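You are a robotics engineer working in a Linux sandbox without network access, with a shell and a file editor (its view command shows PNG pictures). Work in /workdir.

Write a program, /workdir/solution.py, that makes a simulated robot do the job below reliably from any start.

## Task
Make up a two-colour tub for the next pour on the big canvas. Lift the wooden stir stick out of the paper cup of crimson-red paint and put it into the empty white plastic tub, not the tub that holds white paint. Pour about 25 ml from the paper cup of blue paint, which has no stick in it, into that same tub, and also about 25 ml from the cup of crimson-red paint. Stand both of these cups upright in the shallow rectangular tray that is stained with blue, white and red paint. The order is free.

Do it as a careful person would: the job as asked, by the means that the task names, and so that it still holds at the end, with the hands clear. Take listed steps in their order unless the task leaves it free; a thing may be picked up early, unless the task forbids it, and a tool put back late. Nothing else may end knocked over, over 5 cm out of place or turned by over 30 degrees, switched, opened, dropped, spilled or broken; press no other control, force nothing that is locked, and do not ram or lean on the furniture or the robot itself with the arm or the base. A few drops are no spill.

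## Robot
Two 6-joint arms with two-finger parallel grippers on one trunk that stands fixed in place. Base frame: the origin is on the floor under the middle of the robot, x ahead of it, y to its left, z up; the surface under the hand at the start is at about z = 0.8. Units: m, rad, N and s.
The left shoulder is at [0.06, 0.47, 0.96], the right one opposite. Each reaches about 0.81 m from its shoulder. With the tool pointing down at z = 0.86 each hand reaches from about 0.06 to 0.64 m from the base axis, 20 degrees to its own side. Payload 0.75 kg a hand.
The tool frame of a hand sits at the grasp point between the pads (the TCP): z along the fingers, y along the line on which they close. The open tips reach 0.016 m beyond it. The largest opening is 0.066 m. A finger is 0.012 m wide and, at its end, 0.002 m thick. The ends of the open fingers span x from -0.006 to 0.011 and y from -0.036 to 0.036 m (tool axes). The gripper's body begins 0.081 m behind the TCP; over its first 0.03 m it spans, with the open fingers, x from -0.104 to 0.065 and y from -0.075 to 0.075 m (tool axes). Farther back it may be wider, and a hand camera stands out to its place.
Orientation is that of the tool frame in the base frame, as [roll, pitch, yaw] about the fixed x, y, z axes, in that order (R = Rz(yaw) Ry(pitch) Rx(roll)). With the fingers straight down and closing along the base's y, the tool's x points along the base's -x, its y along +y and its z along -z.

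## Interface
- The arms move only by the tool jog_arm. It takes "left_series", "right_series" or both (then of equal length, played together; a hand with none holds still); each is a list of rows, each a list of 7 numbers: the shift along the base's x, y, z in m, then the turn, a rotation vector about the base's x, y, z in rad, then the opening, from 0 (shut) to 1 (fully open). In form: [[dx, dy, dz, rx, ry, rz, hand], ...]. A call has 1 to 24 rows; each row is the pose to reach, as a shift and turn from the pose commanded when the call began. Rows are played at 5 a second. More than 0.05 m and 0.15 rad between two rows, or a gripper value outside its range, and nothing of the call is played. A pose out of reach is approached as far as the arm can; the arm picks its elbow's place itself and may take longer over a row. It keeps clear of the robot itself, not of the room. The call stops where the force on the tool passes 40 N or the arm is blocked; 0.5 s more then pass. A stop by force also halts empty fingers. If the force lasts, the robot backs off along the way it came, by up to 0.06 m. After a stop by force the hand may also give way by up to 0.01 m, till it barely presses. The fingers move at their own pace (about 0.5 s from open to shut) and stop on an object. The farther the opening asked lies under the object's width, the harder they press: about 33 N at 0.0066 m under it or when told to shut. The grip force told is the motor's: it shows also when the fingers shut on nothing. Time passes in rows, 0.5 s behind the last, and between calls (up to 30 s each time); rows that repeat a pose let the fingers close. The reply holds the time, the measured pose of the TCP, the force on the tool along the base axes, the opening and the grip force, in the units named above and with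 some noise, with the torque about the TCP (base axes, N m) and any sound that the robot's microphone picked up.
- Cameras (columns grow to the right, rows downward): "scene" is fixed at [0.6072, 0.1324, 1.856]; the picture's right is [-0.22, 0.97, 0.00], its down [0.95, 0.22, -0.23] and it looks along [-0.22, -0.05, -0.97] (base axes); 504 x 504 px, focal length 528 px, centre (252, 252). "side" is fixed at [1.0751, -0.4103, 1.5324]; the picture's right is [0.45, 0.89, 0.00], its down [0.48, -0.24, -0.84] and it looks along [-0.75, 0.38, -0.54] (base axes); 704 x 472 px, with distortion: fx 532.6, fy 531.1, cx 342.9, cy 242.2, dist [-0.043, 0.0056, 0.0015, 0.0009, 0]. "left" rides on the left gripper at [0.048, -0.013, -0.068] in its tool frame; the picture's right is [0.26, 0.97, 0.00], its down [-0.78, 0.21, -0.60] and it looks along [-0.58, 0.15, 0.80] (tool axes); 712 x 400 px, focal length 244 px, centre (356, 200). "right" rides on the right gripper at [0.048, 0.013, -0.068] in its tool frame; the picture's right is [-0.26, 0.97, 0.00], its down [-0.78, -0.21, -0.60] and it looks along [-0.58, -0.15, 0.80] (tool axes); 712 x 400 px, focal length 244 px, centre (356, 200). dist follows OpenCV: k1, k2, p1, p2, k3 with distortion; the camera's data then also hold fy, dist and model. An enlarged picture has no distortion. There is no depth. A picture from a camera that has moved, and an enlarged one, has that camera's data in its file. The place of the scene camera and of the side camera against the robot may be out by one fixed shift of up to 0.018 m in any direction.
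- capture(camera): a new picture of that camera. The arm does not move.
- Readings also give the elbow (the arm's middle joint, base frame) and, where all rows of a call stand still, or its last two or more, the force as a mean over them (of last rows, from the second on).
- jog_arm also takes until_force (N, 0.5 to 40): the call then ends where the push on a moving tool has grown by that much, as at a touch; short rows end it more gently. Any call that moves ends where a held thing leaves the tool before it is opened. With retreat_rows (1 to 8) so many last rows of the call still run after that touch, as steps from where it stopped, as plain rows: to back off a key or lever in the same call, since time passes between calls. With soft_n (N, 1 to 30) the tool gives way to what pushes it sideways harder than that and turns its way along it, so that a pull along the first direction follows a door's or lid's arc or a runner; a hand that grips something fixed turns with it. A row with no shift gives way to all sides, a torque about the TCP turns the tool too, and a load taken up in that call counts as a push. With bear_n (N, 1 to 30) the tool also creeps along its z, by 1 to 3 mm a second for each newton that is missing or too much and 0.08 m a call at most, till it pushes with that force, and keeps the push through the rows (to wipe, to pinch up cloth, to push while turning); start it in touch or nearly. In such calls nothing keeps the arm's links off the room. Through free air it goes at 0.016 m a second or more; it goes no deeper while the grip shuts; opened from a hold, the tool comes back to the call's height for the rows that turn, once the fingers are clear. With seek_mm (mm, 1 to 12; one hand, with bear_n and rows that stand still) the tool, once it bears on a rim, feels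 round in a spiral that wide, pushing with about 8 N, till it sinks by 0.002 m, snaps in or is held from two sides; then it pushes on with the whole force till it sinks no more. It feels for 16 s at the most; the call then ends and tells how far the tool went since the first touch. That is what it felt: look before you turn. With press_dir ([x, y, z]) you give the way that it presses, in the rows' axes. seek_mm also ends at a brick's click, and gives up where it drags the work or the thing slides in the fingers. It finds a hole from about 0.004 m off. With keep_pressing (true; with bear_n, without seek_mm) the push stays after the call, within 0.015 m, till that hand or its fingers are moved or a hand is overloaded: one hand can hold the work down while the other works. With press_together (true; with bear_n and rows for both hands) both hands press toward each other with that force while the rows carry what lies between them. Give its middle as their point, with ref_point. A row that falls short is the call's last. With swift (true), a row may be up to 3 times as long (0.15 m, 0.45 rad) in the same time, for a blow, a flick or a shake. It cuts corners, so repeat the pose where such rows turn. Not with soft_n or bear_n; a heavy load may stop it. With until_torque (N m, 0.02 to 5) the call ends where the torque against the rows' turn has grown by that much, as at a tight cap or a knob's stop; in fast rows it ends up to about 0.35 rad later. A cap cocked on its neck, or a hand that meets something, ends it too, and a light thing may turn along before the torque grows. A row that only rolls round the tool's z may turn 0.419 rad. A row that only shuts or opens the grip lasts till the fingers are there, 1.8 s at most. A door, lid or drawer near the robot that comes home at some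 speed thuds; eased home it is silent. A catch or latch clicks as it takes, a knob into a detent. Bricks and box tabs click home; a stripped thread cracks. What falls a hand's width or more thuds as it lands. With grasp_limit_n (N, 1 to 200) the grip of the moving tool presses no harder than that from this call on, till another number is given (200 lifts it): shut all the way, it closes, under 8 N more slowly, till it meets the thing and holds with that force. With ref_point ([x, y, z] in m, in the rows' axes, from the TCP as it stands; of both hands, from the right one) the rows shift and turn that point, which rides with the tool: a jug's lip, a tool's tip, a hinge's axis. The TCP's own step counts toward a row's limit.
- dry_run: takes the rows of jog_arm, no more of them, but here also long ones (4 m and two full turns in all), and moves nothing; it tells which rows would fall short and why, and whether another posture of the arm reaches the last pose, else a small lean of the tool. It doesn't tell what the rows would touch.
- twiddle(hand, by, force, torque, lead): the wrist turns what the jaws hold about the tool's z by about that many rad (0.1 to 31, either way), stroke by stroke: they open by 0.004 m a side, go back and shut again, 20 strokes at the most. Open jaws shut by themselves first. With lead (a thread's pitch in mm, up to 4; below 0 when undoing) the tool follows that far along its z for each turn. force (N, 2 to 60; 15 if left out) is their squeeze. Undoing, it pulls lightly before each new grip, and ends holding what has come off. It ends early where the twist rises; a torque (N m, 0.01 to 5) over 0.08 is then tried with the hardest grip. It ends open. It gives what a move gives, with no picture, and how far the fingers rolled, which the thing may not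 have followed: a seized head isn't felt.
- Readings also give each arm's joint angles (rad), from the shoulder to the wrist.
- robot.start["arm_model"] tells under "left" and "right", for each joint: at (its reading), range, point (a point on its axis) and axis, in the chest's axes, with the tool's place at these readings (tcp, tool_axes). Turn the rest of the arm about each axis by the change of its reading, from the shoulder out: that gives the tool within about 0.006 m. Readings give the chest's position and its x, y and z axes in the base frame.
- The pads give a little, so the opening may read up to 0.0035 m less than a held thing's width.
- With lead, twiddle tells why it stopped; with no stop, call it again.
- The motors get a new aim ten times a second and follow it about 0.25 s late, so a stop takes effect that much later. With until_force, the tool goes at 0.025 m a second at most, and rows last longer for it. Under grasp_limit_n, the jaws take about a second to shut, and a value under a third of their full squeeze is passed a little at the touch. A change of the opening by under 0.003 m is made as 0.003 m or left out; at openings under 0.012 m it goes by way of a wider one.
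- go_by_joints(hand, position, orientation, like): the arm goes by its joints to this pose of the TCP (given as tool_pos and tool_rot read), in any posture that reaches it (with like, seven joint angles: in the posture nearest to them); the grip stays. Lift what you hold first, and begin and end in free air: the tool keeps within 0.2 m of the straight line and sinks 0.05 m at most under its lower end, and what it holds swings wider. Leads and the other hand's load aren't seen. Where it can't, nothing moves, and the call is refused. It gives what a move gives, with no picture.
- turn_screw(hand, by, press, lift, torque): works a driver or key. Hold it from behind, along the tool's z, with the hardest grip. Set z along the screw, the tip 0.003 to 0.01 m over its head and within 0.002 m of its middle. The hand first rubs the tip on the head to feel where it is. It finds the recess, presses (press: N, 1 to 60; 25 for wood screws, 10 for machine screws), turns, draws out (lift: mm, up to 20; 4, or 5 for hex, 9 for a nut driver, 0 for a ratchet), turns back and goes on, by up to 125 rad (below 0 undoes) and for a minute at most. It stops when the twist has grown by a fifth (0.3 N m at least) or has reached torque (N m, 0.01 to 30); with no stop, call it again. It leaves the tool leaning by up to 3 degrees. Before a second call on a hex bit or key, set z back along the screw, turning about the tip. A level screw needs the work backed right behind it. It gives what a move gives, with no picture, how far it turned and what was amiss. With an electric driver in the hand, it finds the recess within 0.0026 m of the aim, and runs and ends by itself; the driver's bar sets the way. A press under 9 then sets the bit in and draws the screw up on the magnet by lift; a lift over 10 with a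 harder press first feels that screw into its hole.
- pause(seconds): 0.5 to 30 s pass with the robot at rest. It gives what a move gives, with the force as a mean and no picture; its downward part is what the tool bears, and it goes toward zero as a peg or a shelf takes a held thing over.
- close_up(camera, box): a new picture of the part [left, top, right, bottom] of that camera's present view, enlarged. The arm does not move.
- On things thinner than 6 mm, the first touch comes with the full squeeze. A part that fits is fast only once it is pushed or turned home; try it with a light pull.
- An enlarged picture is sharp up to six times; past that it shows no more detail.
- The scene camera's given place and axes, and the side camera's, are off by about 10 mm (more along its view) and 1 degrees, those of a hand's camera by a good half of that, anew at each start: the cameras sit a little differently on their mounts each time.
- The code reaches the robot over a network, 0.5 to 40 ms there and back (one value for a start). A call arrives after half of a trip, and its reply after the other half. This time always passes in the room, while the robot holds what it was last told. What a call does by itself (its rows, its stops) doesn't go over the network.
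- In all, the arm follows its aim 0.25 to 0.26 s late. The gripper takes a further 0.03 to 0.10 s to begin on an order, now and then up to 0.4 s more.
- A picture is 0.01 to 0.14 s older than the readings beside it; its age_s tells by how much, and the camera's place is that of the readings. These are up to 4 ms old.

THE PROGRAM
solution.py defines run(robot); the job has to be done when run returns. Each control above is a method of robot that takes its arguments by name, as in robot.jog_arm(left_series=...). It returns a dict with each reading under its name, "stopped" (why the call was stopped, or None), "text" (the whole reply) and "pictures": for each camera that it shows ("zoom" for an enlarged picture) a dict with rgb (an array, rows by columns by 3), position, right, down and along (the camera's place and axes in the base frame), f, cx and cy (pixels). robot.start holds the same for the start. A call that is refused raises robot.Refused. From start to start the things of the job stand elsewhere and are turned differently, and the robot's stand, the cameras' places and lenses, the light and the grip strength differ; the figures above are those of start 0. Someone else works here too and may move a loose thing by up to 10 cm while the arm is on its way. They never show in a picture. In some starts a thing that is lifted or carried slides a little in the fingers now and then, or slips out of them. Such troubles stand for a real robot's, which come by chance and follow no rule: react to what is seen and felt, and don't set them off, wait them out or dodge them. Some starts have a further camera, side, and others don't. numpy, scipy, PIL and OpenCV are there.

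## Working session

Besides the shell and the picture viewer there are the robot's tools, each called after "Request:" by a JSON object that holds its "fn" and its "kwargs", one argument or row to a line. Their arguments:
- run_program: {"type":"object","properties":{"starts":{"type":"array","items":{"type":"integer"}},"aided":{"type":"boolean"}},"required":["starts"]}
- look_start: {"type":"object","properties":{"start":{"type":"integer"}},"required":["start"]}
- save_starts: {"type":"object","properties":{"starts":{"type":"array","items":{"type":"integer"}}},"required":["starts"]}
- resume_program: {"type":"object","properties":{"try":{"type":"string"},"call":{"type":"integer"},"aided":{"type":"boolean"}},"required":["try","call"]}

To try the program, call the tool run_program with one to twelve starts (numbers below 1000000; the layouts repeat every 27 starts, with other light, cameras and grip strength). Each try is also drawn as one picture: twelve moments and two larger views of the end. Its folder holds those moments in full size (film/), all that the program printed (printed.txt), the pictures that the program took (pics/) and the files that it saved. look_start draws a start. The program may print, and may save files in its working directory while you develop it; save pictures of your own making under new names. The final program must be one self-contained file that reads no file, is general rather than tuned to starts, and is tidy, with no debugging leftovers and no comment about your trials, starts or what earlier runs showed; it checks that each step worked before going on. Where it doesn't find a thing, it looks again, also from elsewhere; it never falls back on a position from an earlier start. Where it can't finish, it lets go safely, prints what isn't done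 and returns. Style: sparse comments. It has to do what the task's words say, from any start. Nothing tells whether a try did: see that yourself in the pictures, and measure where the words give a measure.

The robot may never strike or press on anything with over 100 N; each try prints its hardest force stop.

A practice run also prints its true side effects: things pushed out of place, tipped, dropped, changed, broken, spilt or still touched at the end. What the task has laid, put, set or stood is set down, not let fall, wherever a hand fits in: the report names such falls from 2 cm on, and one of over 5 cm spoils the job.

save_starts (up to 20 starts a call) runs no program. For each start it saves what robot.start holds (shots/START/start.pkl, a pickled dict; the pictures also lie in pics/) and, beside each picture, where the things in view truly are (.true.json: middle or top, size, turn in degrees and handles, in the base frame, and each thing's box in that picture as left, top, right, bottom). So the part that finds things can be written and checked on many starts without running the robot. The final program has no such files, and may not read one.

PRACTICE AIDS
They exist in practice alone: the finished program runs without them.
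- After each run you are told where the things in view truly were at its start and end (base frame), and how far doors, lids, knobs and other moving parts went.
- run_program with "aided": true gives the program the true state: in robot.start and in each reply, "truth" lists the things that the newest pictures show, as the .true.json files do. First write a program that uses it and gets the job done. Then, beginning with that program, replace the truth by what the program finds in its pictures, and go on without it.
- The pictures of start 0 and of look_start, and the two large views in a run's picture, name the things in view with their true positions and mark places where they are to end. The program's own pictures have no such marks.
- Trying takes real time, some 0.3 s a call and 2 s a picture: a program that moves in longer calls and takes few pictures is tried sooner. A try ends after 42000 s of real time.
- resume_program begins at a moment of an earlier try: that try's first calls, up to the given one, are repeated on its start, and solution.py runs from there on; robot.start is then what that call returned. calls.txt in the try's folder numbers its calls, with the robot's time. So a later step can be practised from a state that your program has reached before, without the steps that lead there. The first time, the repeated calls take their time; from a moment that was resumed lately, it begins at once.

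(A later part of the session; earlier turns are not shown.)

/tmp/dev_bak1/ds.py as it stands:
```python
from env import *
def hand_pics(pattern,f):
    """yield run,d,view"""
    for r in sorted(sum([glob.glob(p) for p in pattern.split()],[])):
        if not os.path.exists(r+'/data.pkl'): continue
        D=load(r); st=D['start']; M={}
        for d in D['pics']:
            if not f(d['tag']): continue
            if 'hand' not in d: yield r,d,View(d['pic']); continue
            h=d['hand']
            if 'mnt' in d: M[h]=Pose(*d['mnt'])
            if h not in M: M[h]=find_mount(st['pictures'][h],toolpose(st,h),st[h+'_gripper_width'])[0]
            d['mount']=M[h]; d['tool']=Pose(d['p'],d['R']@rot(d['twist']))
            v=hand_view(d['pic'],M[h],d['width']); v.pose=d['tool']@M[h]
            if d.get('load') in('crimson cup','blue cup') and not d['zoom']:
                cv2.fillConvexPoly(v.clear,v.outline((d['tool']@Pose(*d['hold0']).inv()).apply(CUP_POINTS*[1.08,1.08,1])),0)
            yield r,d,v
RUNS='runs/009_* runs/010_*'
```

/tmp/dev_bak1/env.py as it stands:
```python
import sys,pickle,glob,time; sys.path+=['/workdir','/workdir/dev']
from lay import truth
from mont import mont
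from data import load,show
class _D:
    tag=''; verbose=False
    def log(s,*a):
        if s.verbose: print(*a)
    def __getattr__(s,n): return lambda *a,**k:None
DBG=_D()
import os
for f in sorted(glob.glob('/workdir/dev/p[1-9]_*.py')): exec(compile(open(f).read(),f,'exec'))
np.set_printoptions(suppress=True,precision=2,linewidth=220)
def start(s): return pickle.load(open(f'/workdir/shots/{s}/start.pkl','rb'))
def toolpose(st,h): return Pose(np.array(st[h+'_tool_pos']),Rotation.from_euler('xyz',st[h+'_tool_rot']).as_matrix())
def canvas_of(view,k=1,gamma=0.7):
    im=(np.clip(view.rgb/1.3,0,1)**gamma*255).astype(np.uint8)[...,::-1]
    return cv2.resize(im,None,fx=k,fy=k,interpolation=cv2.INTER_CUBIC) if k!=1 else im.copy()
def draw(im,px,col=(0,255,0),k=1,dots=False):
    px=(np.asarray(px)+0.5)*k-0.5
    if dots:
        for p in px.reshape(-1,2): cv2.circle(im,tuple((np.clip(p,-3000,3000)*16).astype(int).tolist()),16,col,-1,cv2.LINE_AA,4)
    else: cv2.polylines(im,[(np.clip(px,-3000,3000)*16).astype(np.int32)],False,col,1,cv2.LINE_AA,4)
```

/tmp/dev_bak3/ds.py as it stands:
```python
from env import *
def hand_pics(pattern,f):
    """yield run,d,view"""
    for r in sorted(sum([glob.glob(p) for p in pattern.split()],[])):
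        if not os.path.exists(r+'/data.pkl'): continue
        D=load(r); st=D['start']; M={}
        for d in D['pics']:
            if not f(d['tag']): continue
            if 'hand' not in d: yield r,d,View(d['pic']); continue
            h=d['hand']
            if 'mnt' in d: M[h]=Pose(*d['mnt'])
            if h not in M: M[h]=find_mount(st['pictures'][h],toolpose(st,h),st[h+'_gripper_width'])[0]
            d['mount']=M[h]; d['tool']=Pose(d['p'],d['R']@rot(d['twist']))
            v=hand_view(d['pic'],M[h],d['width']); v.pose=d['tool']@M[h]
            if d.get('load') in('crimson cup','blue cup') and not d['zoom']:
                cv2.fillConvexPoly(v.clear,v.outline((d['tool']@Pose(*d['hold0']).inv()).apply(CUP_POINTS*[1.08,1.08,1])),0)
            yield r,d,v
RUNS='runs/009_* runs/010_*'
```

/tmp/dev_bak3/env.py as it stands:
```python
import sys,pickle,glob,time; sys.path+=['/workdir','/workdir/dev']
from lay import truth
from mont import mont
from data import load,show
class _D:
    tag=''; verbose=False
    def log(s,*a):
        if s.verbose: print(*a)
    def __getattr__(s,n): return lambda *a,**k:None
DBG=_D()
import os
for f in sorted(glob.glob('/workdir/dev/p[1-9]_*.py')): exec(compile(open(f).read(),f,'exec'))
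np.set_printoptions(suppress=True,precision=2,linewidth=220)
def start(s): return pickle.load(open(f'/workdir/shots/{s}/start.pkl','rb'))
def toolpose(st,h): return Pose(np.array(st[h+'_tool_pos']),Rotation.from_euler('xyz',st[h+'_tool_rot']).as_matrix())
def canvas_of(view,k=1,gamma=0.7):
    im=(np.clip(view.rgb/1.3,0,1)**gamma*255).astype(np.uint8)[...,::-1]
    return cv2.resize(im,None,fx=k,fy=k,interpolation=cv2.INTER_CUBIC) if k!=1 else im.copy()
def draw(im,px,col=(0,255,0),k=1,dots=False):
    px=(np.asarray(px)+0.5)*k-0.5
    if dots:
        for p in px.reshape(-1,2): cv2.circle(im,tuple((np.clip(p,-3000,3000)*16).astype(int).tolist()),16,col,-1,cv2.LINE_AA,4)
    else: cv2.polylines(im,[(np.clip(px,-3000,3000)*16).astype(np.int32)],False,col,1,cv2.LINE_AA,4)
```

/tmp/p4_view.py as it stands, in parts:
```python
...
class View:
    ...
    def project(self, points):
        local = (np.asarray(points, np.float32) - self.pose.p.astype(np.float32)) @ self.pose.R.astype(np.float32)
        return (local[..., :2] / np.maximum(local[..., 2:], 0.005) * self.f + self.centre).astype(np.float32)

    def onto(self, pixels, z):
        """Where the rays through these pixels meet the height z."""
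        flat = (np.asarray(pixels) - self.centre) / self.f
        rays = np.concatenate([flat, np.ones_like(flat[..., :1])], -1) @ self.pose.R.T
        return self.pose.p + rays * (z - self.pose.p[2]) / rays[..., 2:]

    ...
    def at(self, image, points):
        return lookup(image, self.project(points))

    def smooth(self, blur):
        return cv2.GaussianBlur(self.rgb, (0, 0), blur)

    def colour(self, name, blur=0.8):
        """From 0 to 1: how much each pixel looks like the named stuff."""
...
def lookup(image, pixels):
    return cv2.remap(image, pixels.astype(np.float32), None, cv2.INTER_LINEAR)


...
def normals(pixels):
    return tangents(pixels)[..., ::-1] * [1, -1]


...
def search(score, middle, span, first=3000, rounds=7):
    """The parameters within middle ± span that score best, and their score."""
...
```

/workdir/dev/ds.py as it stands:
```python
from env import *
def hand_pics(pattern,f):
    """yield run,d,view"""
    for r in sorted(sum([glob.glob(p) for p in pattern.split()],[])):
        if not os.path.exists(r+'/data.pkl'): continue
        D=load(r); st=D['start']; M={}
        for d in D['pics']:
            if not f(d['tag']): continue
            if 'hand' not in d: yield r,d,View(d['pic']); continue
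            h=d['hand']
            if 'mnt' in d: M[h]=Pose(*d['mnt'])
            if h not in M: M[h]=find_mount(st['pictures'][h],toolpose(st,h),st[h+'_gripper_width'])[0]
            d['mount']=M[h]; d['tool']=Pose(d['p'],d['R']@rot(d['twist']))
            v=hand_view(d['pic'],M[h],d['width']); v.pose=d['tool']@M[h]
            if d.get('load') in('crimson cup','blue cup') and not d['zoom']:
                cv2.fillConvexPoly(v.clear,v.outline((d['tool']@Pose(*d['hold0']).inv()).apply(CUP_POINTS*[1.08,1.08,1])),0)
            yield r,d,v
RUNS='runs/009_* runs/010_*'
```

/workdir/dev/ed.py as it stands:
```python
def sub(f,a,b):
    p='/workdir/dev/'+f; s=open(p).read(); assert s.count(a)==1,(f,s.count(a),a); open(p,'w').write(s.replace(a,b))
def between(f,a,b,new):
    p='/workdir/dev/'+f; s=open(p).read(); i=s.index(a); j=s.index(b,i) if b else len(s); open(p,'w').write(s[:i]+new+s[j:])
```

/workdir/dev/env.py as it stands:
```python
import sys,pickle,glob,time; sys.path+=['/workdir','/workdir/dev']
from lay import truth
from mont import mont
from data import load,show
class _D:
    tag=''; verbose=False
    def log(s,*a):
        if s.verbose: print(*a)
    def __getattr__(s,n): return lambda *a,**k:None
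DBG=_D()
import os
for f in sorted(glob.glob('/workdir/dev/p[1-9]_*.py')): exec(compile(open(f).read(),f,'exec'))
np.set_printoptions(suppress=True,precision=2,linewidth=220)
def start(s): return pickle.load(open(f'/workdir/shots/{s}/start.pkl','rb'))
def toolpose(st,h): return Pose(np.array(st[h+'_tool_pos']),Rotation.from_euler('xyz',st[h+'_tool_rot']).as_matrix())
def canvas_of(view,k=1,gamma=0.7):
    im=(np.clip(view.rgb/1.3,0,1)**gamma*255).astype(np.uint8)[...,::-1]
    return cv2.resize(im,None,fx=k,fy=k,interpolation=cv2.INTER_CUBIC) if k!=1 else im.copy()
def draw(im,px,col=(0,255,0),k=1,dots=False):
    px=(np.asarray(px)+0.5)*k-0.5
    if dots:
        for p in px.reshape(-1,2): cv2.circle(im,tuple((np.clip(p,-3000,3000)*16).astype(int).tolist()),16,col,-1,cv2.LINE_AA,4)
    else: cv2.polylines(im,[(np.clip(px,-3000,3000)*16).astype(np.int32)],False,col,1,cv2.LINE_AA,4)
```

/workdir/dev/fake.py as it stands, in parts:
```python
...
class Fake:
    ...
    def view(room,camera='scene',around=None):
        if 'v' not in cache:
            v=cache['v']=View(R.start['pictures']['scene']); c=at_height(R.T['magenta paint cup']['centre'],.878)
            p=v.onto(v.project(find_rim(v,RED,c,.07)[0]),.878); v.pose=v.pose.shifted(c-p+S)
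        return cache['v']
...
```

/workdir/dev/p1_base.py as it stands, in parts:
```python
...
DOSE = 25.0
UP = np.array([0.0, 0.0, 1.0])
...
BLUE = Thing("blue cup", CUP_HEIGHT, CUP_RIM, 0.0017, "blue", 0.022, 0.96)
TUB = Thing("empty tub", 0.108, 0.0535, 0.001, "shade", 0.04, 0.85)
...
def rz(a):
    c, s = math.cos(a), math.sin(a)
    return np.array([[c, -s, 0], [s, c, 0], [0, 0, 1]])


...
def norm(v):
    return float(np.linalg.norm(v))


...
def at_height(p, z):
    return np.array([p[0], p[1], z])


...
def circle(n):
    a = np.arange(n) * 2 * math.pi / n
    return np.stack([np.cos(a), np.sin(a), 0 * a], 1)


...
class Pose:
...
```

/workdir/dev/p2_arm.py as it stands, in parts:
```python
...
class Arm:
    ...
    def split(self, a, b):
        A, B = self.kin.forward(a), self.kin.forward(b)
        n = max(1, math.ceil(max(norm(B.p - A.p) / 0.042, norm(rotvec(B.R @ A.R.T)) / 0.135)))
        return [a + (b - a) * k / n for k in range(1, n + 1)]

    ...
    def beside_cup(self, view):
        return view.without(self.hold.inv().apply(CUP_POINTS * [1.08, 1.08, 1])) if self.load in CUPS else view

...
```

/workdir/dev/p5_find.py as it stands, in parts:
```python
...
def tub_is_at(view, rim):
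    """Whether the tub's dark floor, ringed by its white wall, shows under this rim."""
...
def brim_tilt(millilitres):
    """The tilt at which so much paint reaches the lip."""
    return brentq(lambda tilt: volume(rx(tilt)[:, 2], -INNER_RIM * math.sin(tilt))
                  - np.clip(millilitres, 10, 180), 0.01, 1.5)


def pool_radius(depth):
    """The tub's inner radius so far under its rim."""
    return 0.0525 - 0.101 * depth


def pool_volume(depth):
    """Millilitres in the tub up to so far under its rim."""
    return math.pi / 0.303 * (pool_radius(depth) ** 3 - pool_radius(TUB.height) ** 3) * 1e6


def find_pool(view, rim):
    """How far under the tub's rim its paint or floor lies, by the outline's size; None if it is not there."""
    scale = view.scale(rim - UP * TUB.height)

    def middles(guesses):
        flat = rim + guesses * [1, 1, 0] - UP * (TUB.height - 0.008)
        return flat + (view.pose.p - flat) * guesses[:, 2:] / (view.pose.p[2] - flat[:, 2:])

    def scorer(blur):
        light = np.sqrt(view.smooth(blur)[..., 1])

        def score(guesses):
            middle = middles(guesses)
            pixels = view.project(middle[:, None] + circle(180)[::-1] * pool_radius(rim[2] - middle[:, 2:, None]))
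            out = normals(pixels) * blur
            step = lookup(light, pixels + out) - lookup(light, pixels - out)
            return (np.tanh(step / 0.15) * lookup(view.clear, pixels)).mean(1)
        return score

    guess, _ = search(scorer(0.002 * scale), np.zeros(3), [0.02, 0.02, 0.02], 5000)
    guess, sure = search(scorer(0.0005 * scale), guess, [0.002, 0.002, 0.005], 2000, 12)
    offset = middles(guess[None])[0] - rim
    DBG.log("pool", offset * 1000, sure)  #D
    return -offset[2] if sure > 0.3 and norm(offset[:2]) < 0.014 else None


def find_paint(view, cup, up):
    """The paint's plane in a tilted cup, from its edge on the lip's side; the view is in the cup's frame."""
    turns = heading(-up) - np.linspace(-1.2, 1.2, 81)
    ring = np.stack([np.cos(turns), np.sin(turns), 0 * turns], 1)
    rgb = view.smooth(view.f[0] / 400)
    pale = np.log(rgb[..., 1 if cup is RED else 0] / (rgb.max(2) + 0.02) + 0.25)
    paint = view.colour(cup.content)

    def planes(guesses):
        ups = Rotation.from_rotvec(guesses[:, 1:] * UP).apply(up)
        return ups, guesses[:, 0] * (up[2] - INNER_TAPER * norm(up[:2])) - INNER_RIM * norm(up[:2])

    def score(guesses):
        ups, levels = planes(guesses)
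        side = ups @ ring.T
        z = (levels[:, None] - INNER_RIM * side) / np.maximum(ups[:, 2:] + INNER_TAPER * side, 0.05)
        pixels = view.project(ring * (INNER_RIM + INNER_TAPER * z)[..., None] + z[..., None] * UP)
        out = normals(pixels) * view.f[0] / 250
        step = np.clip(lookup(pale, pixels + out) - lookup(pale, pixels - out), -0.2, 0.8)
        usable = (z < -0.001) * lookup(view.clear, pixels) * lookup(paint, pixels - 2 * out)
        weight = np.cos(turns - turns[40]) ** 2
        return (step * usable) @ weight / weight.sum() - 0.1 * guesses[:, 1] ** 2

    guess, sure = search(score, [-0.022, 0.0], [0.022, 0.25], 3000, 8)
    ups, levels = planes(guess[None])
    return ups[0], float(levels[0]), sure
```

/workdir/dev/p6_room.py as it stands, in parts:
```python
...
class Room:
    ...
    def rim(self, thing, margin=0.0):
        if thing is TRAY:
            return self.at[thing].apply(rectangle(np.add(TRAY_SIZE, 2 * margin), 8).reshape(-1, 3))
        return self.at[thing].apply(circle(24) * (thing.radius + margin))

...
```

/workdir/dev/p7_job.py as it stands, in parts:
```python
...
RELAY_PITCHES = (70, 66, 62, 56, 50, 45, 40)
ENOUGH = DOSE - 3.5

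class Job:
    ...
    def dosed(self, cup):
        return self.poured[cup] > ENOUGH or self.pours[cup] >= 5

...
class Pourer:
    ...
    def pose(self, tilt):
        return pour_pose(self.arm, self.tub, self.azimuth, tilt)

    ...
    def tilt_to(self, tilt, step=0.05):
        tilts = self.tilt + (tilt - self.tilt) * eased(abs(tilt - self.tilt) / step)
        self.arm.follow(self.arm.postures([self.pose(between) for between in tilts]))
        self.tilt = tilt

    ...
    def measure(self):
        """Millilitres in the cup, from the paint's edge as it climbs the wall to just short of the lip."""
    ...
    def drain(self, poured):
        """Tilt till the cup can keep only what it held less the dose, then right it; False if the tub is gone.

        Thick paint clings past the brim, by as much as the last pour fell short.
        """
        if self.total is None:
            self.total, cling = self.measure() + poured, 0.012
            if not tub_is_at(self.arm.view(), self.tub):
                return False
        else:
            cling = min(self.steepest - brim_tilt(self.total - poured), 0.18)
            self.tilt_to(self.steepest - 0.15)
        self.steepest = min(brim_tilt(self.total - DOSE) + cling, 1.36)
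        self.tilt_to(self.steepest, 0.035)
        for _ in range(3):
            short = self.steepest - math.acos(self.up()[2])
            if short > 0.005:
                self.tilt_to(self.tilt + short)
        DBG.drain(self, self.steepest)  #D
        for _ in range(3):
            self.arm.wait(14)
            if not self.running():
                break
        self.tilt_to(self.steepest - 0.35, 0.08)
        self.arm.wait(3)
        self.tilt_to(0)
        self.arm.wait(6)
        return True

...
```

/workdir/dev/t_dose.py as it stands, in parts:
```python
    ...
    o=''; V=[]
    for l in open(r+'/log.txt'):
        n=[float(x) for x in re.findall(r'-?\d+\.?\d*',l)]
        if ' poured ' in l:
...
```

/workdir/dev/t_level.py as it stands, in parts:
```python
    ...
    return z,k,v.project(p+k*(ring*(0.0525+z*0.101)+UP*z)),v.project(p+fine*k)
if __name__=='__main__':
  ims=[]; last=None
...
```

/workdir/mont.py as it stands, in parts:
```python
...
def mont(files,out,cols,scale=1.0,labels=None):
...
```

View /workdir/m2.png

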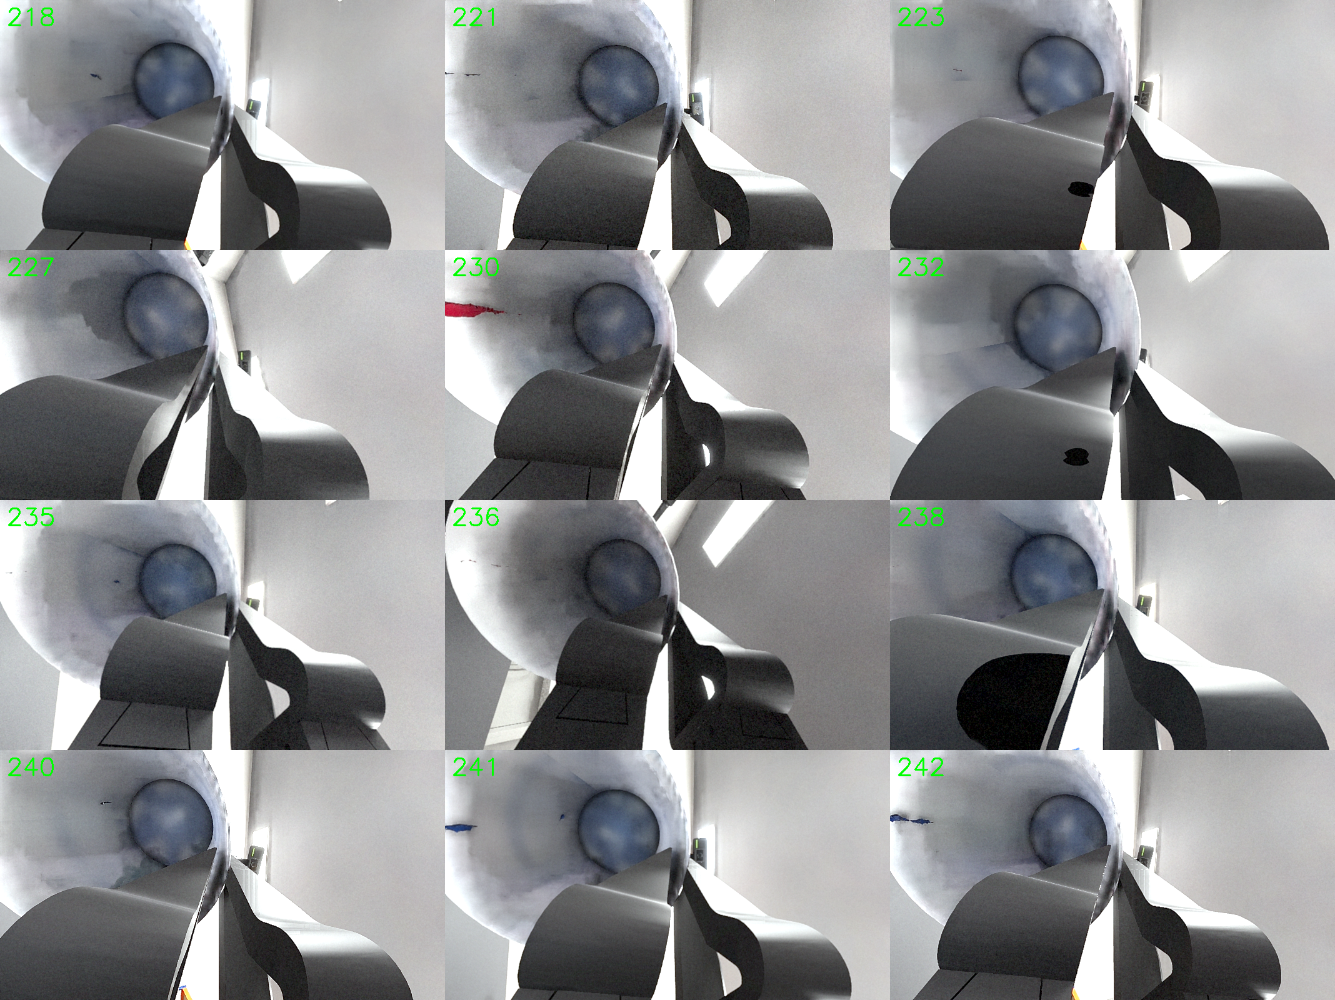

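```bash
cd /workdir; cat > dev/t_pool.py <<'E'
import sys; sys.path.insert(0,'dev')
from ds import *
import env
def gauges(pat):
    for r,d,v in hand_pics(pat,lambda t:t=='gauge'):
        class A: load=BLUE; hold=Pose(*d['hold0'])
        P=v.pose; v.pose=d['mount']; v=Arm.beside_cup(A,v); v.pose=P
        c=v.onto(np.array(v.clear.shape[::-1])/2,.8)
        yield r,d,v
def fit(v,near):
    got=[]; DBG.log=lambda *a:got.append(a); find_pool(v,near); return near+got[-1][1]/1000,got[-1][2]
def near_of(v):
    dark=(v.smooth(3)[...,1]<.5)*v.clear; n,l,st,c=cv2.connectedComponentsWithStats(cv2.morphologyEx(dark.astype(np.uint8),cv2.MORPH_CLOSE,np.ones((3,3))))
    return at_height(v.onto(np.array(v.clear.shape[::-1])/2,.80),.908)
if __name__=='__main__':
    import re
    ims=[]
    for r,d,v in gauges(sys.argv[1]):
        if d['t']>float(sys.argv[2]): continue
        tub=[l for l in open(r+'/log.txt') if ' find empty tub ' in l and 'True' in l and float(l.split()[0])<=d['t']][-1]
        near=at_height([float(x) for x in re.findall(r'-?\d+\.?\d*',tub.split('[')[1])[:2]],.908)
        m,s=fit(v,near); dep=.908-m[2]
        turns=circle(180)[::-1]; rs=np.linspace(-.004,.004,161)
        px=v.project(m+turns*(pool_radius(dep)+rs)[:,None,None])
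        im=(np.clip(lookup(v.rgb,px)/1.2,0,1)**.6*255*(.4+.6*lookup(v.clear,px))[...,None]).astype(np.uint8)[...,::-1]
        im=cv2.resize(np.ascontiguousarray(im),(540,161)); im[80,::6]=(0,255,0)
        cv2.putText(im,'%s t%.0f %.1f s%.2f'%(r[-3:],d['t'],dep*1000,s),(5,155),0,.6,(0,0,255),2); ims.append(im)
    mont(ims,'m1.png',2,1)
E
python dev/t_pool.py 'runs/028_start160 runs/028_start113 runs/034_start241 runs/034_start235' 520
```

```text
(no output)
```

View /workdir/m1.png

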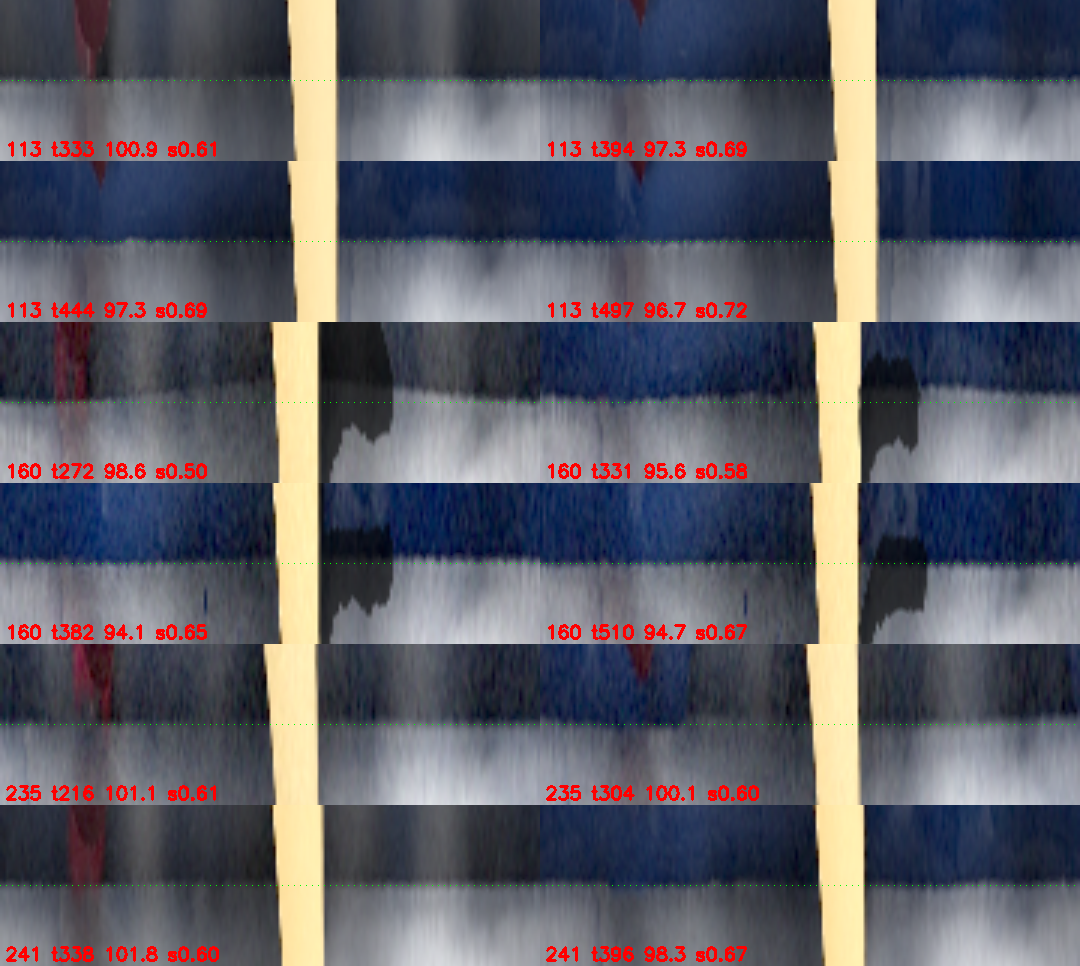

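```bash
cd /workdir; cat > dev/a.py <<'E'
import sys; sys.path.insert(0,'dev')
from t_pool import *
import re
def find_pool2(view, rim):
    scale = view.scale(rim - UP * TUB.height)
    ring = circle(180)[::-1]

    def middles(guesses):
        flat = rim + guesses * [1, 1, 0] - UP * (TUB.height - 0.008)
        return flat + (view.pose.p - flat) * guesses[:, 2:] / (view.pose.p[2] - flat[:, 2:])

    def scorer(blur):
        light = np.sqrt(view.smooth(blur)[..., 1])

        def score(guesses):
            middle = middles(guesses)
            pixels = view.project(middle[:, None] + ring * pool_radius(rim[2] - middle[:, 2:, None]))
            out = normals(pixels) * blur
            step = lookup(light, pixels + out) - lookup(light, pixels - out)
            return np.tanh(step / 0.15).mean(1)
        return score

    guess, _ = search(scorer(0.002 * scale), np.zeros(3), [0.02, 0.02, 0.02], 5000)
    g0=guess
    guess, _ = search(scorer(0.001 * scale), guess, [0.004, 0.004, 0.012], 3000)
    g1=guess
    guess, sure = search(scorer(0.0005 * scale), guess, [0.0015, 0.0015, 0.004], 2000, 12)
    m=middles(guess[None])[0]
    # edge points
    rs=np.linspace(-.002,.002,81); L=view.smooth(0.0003*scale)[...,1]
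    P=lookup(L,view.project(m+ring*(pool_radius(rim[2]-m[2])+rs)[:,None,None])); G=P[4:]-P[:-4]
    e=rs[2:-2][G.argmax(0)]; ok=(G.max(0)>.02)&(view.at(view.colour('wood'),(m+ring*.042)[None])[0]<.1)
    pts=view.project(m+ring*(pool_radius(rim[2]-m[2])+e)[:,None])[ok].astype(float)
    def res(x):
        q=view.onto(pts,x[2]); return (np.linalg.norm((q-x)[:,:2],axis=1)-pool_radius(rim[2]-x[2]))*1e4
    s=least_squares(res,m,loss='cauchy',x_scale=.001)
    return rim[2]-m[2],sure,rim[2]-s.x[2],np.median(np.abs(s.fun))/10,(guess-g0)[2]
TRUE={241:23,242:20,221:25,240:22,235:12,218:26,238:23,223:24,236:14,227:12,230:21,232:21}
last=None; rows=[]
for r,d,v in gauges('runs/027_* runs/028_* runs/034_*'):
    tub=[l for l in open(r+'/log.txt') if ' find empty tub ' in l and 'True' in l and float(l.split()[0])<=d['t']][-1]
    near=at_height([float(x) for x in re.findall(r'-?\d+\.?\d*',tub.split('[')[1])[:2]],.908)
    m,s=fit(v,near); a=.908-m[2]; b,s2,c,rms,dg=find_pool2(v,near); V=np.array([pool_volume(x) for x in (a,b,c)])
    if (r,d['load'])!=last: V0=V; print('\n%s %s true %s'%(r[5:].replace('start',''),d['load'][0],TRUE.get(int(r.split('start')[1]))),'base',np.round([a*1e3,b*1e3,c*1e3],1),'s%.2f dg%.1f'%(s2,dg*1e3),end='')
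    else: print(' |',(V-V0).round(1),'%.2f'%rms,end='')
    last=(r,d['load'])
E
python dev/a.py
```

```text
027_20 b true None base [100.1 100.3 100.6] s0.54 dg-5.2 | [20.1 21.2 23.4] 0.08 | [21.9 23.1 25.7] 0.06
027_20 c true None base [95.8 95.8 95.8] s0.66 dg-3.3 | [23.1 22.9 25.1] 0.05
027_23 b true None base [101.6 101.7 101.7] s0.61 dg-4.6 | [20.1 20.3 20.1] 0.07 | [27.8 28.  28.3] 0.05
027_23 c true None base [96.8 96.8 96.7] s0.70 dg-3.3 | [11.4 11.4 12.1] 0.05 | [22.  21.9 23.8] 0.06
027_24 b true None base [99.4 99.4 99.3] s0.61 dg-3.9 | [19.1 18.9 19.7] 0.09 | [26.1 25.9 26.7] 0.08
027_24 c true None base [95.2 95.2 95.1] s0.69 dg-2.7 | [20.4 20.4 21. ] 0.07 | [20.2 20.2 20.6] 0.06 | [22.2 22.3 23.4] 0.07
028_111 b true None base [100.2 100.2 100.3] s0.57 dg-4.3 | [16.9 16.6 17.8] 0.08 | [23.8 23.7 25.7] 0.07
028_111 c true None base [95.9 95.9 95.7] s0.67 dg-3.1 | [20.8 20.  20.3] 0.07 | [20.6 20.6 21.5] 0.07 | [26.5 26.1 27.2] 0.06
028_113 b true None base [100.9 100.8 100.9] s0.61 dg-4.1 | [20.  19.7 20.8] 0.06 | [20.3 20.  20.7] 0.07 | [23.7 23.2 25.2] 0.05
028_113 c true None base [96.8 96.9 96.6] s0.71 dg-2.9 | [19.4 19.7 20.5] 0.06 | [21.8 21.6 22.8] 0.05
028_127 b true None base [100.5 100.5 100.4] s0.59 dg-4.6 | [17.  16.9 18.8] 0.09 | [24.5 24.4 24.8] 0.06
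028_127 c true None base [96.5 96.5 96.4] s0.68 dg-3.1 | [19.6 19.6 20.6] 0.05 | [24.5 24.5 25.8] 0.05
028_149 b true None base [98.7 99.  99. ] s0.55 dg-5.3 | [21.6 23.1 23.7] 0.06 | [20.8 22.3 23.3] 0.07 | [27.2 28.8 29.6] 0.07
028_149 c true None base [94.  94.  93.9] s0.63 dg-3.9 | [18.4 18.4 19.7] 0.05 | [19.  18.8 20.3] 0.05 | [20.4 20.3 21.6] 0.06 | [20.3 20.3 21.9] 0.06 | [29.5 29.5 30.6] 0.05
028_160 b true None base [ 98.6 100.5 100.4] s0.65 dg-4.5 | [17.6 19.3 18.8] 0.08 | [26.3 32.7 34.1] 0.06
028_160 c true None base [94.7 94.7 94.4] s0.75 dg-2.5 | [17.3 17.4 18.3] 0.05 | [27.1 27.1 27.9] 0.05
034_218 b true 26 base [101.2 101.2 101.1] s0.62 dg-4.6 | [24.1 23.8 24.7] 0.08
034_221 b true 25 base [102.1 102.1 102.1] s0.65 dg-3.9 | [21.2 21.2 22.6] 0.06
034_223 c true 24 base [101.  101.  101.1] s0.61 dg-3.9 | [21.2 21.2 23.8] 0.06
034_227 c true 12 base [100.4 100.6 100.6] s0.57 dg-5.2 | [ 6.1  7.3 10.4] 0.12
034_230 c true 21 base [100.6 100.8 100.8] s0.55 dg-5.2 | [17.  18.1 22. ] 0.10
034_232 c true 21 base [102.1 102.1 102.1] s0.60 dg-4.9 | [20.3 20.3 22.4] 0.10
034_235 b true 12 base [101.1 101.  101. ] s0.61 dg-4.9 | [5.3 5.3 8.1] 0.11
034_236 c true 14 base [101.5 101.5 101.4] s0.54 dg-4.9 | [ 9.1  8.6 10.6] 0.19
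034_238 c true 23 base [102.3 102.3 102.2] s0.62 dg-4.4 | [19.2 18.8 20.7] 0.07
034_240 b true 22 base [100.5 100.5 100.4] s0.64 dg-4.0 | [22.8 22.9 22.7] 0.08
034_241 b true 23 base [101.8 101.8 101.8] s0.60 dg-4.4 | [20.  20.1 21.3] 0.07
034_242 b true 20 base [100. 100. 100.] s0.65 dg-4.2 | [19.3 19.2 19.5] 0.06
```

```bash
cd /workdir; cp dev/a.py /tmp/a_pool.py; cat > dev/a.py <<'E'
import sys; sys.path.insert(0,'dev')
from ed import *
between('p5_find.py','def find_pool(view, rim):','def find_paint(','''def find_pool(view, rim):
    """How far under the tub's rim its paint or floor lies, by the outline's size; None if it is not there."""
    scale, ring = view.scale(rim - UP * TUB.height), circle(180)[::-1]
    soft, sharp = np.sqrt(view.smooth(0.002 * scale)[..., 1]), view.smooth(0.0003 * scale)[..., 1]

    def middles(guesses):
        flat = rim + guesses * [1, 1, 0] - UP * (TUB.height - 0.008)
        return flat + (view.pose.p - flat) * guesses[:, 2:] / (view.pose.p[2] - flat[:, 2:])

    def score(guesses):
        middle = middles(guesses)
        pixels = view.project(middle[:, None] + ring * pool_radius(rim[2] - middle[:, 2:, None]))
        out = normals(pixels) * 0.002 * scale
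        return np.tanh((lookup(soft, pixels + out) - lookup(soft, pixels - out)) / 0.15).mean(1)

    def misfit(middle, edge):
        radii = np.linalg.norm((view.onto(edge, middle[2]) - middle)[:, :2], axis=1)
        return (radii - pool_radius(rim[2] - middle[2])) / 0.0001

    middle = middles(search(score, np.zeros(3), [0.02, 0.02, 0.02], 5000)[0][None])[0]
    for band in (0.004, 0.002, 0.002):
        radii = pool_radius(rim[2] - middle[2]) + np.linspace(-band, band, 81)
        profiles = view.at(sharp, middle + ring * radii[:, None, None])
        edge = view.project(middle + ring * radii[2:-2][(profiles[4:] - profiles[:-4]).argmax(0), None])
        middle = least_squares(misfit, middle, loss="cauchy", x_scale=0.001, args=(edge,)).x
    offset, sure = middle - rim, np.mean(np.abs(misfit(middle, edge)) < 3)
    DBG.log("pool", offset * 1000, sure)  #D
    return -offset[2] if sure > 0.45 and norm(offset[:2]) < 0.014 else None


''')
between('p7_job.py','''        """Tilt till the cup can keep only''','''        self.tilt_to(self.steepest, 0.035)''','''        """Tilt till the cup can keep only what it held less the dose, then right it; False if the tub is gone.

        Thick paint clings past the brim by an uneven amount, so a shortfall is made up in small steps.
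        """
        if self.total is None:
            self.total = self.measure() + poured
            if not tub_is_at(self.arm.view(), self.tub):
                return False
            steepest = brim_tilt(self.total - DOSE) + 0.025
        else:
            self.tilt_to(self.steepest - 0.15)
            left = self.total - poured
            steepest = self.steepest + brim_tilt(left - min(DOSE - poured, 10)) - brim_tilt(left)
        self.steepest = min(steepest, 1.36)
''')
sub('p7_job.py','ENOUGH = DOSE - 3.5','ENOUGH = DOSE - 4')
sub('p7_job.py','self.pours[cup] >= 5','self.pours[cup] >= 6')
E
python dev/a.py; cat > dev/a.py <<'E'
import sys; sys.path.insert(0,'dev')
from t_pool import *
import re
TRUE={241:23,242:20,221:25,240:22,235:12,218:26,238:23,223:24,236:14,227:12,230:21,232:21}
last=None; S=[]; neg=[]; rnd=np.random.default_rng(0); dev=[]
for r,d,v in gauges('runs/026_* runs/027_* runs/028_* runs/034_*'):
    tub=[l for l in open(r+'/log.txt') if ' find empty tub ' in l and 'True' in l and float(l.split()[0])<=d['t']][-1]
    near=at_height([float(x) for x in re.findall(r'-?\d+\.?\d*',tub.split('[')[1])[:2]],.908)
    m,s=fit(v,near); V=pool_volume(.908-m[2]); S.append(s)
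    c=at_height(m,.908); dev.append(pool_volume(.908-fit(v,c+rz(rnd.uniform(0,7))[:,0]*.011)[0][2])-V)
    for k in (.02,.03,.05,.09):
        if rnd.random()<.4: neg.append(find_pool(v,c+rz(rnd.uniform(0,7))[:,0]*k) is not None)
    if (r,d['load'])!=last: V0=V; print('\n%s %s true %s'%(r[5:].replace('start',''),d['load'][0],TRUE.get(int(r.split('start')[1]))),'s%.2f'%s,end='')
    else: print(' | %.1f s%.2f'%(V-V0,s),end='')
    last=(r,d['load'])
print(); print('sure min',min(S),'false',sum(neg),len(neg),'guess dependence',np.abs(dev).max())
E
python dev/a.py
```

```text
026_17 b true None s0.61 | 40.4 s0.14 | -96.7 s0.17 | -63.0 s0.18 | 19.7 s0.56 | -128.6 s0.17
026_17 c true None s0.41 | -76.7 s0.22 | 17.7 s0.49 | -5.2 s0.17 | 51.3 s0.36 | 49.8 s0.17
026_18 b true None s0.61 | -2.0 s0.31 | 24.0 s0.64 | 22.6 s0.47 | 24.9 s0.67 | 21.5 s0.47
026_18 c true None s0.73 | 0.3 s0.45 | 17.0 s0.78 | 13.4 s0.59 | 16.1 s0.81 | 10.7 s0.52 | 26.4 s0.79 | 23.0 s0.59 | 25.7 s0.86 | 18.9 s0.56
026_20 b true None s0.17 | 16.7 s0.19 | 17.7 s0.14 | 37.4 s0.26 | 13.6 s0.21 | 213.7 s0.27
026_20 c true None s0.56 | -16.6 s0.32 | 6.1 s0.59 | 6.9 s0.48 | 5.6 s0.59 | 4.8 s0.48 | 12.7 s0.51 | 27.6 s0.38 | 72.5 s0.28 | 34.3 s0.36 | 14.9 s0.56 | 11.0 s0.48 | 14.0 s0.59 | 11.1 s0.47
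027_20 b true None s0.85 | 22.9 s0.79 | 25.1 s0.84
027_20 c true None s0.89 | 24.7 s0.92
027_23 b true None s0.86 | 20.5 s0.82 | 28.1 s0.88
027_23 c true None s0.87 | 12.1 s0.91 | 23.3 s0.92
027_24 b true None s0.89 | 19.6 s0.83 | 27.2 s0.82
027_24 c true None s0.88 | 20.8 s0.92 | 20.5 s0.93 | 23.2 s0.79
028_111 b true None s0.83 | 17.9 s0.78 | 26.3 s0.83
028_111 c true None s0.86 | 20.4 s0.89 | 21.8 s0.88 | 27.1 s0.88
028_113 b true None s0.89 | 21.0 s0.89 | 20.9 s0.90 | 25.4 s0.93
028_113 c true None s0.92 | 20.7 s0.94 | 23.0 s0.92
028_127 b true None s0.84 | 19.3 s0.79 | 24.9 s0.86
028_127 c true None s0.88 | 20.0 s0.90 | 25.3 s0.92
028_149 b true None s0.68 | 23.7 s0.81 | 22.4 s0.81 | 29.4 s0.84
028_149 c true None s0.83 | 19.7 s0.88 | 20.2 s0.91 | 21.6 s0.91 | 21.6 s0.89 | 30.6 s0.89
028_160 b true None s0.88 | 19.3 s0.87 | 34.4 s0.91
028_160 c true None s0.92 | 18.5 s0.92 | 28.0 s0.91
034_218 b true 26 s0.91 | 24.8 s0.90
034_221 b true 25 s0.89 | 22.6 s0.88
034_223 c true 24 s0.87 | 24.1 s0.92
034_227 c true 12 s0.82 | 8.2 s0.62
034_230 c true 21 s0.36 | 13.4 s0.34
034_232 c true 21 s0.83 | 22.0 s0.75
034_235 b true 12 s0.78 | 7.6 s0.64
034_236 c true 14 s0.73 | 10.5 s0.52
034_238 c true 23 s0.89 | 20.9 s0.89
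034_240 b true 22 s0.93 | 23.0 s0.88
034_241 b true 23 s0.87 | 20.4 s0.92
034_242 b true 20 s0.92 | 19.3 s0.88
sure min 0.14444444444444443 false 0 189 guess dependence 150.36766132293565
```

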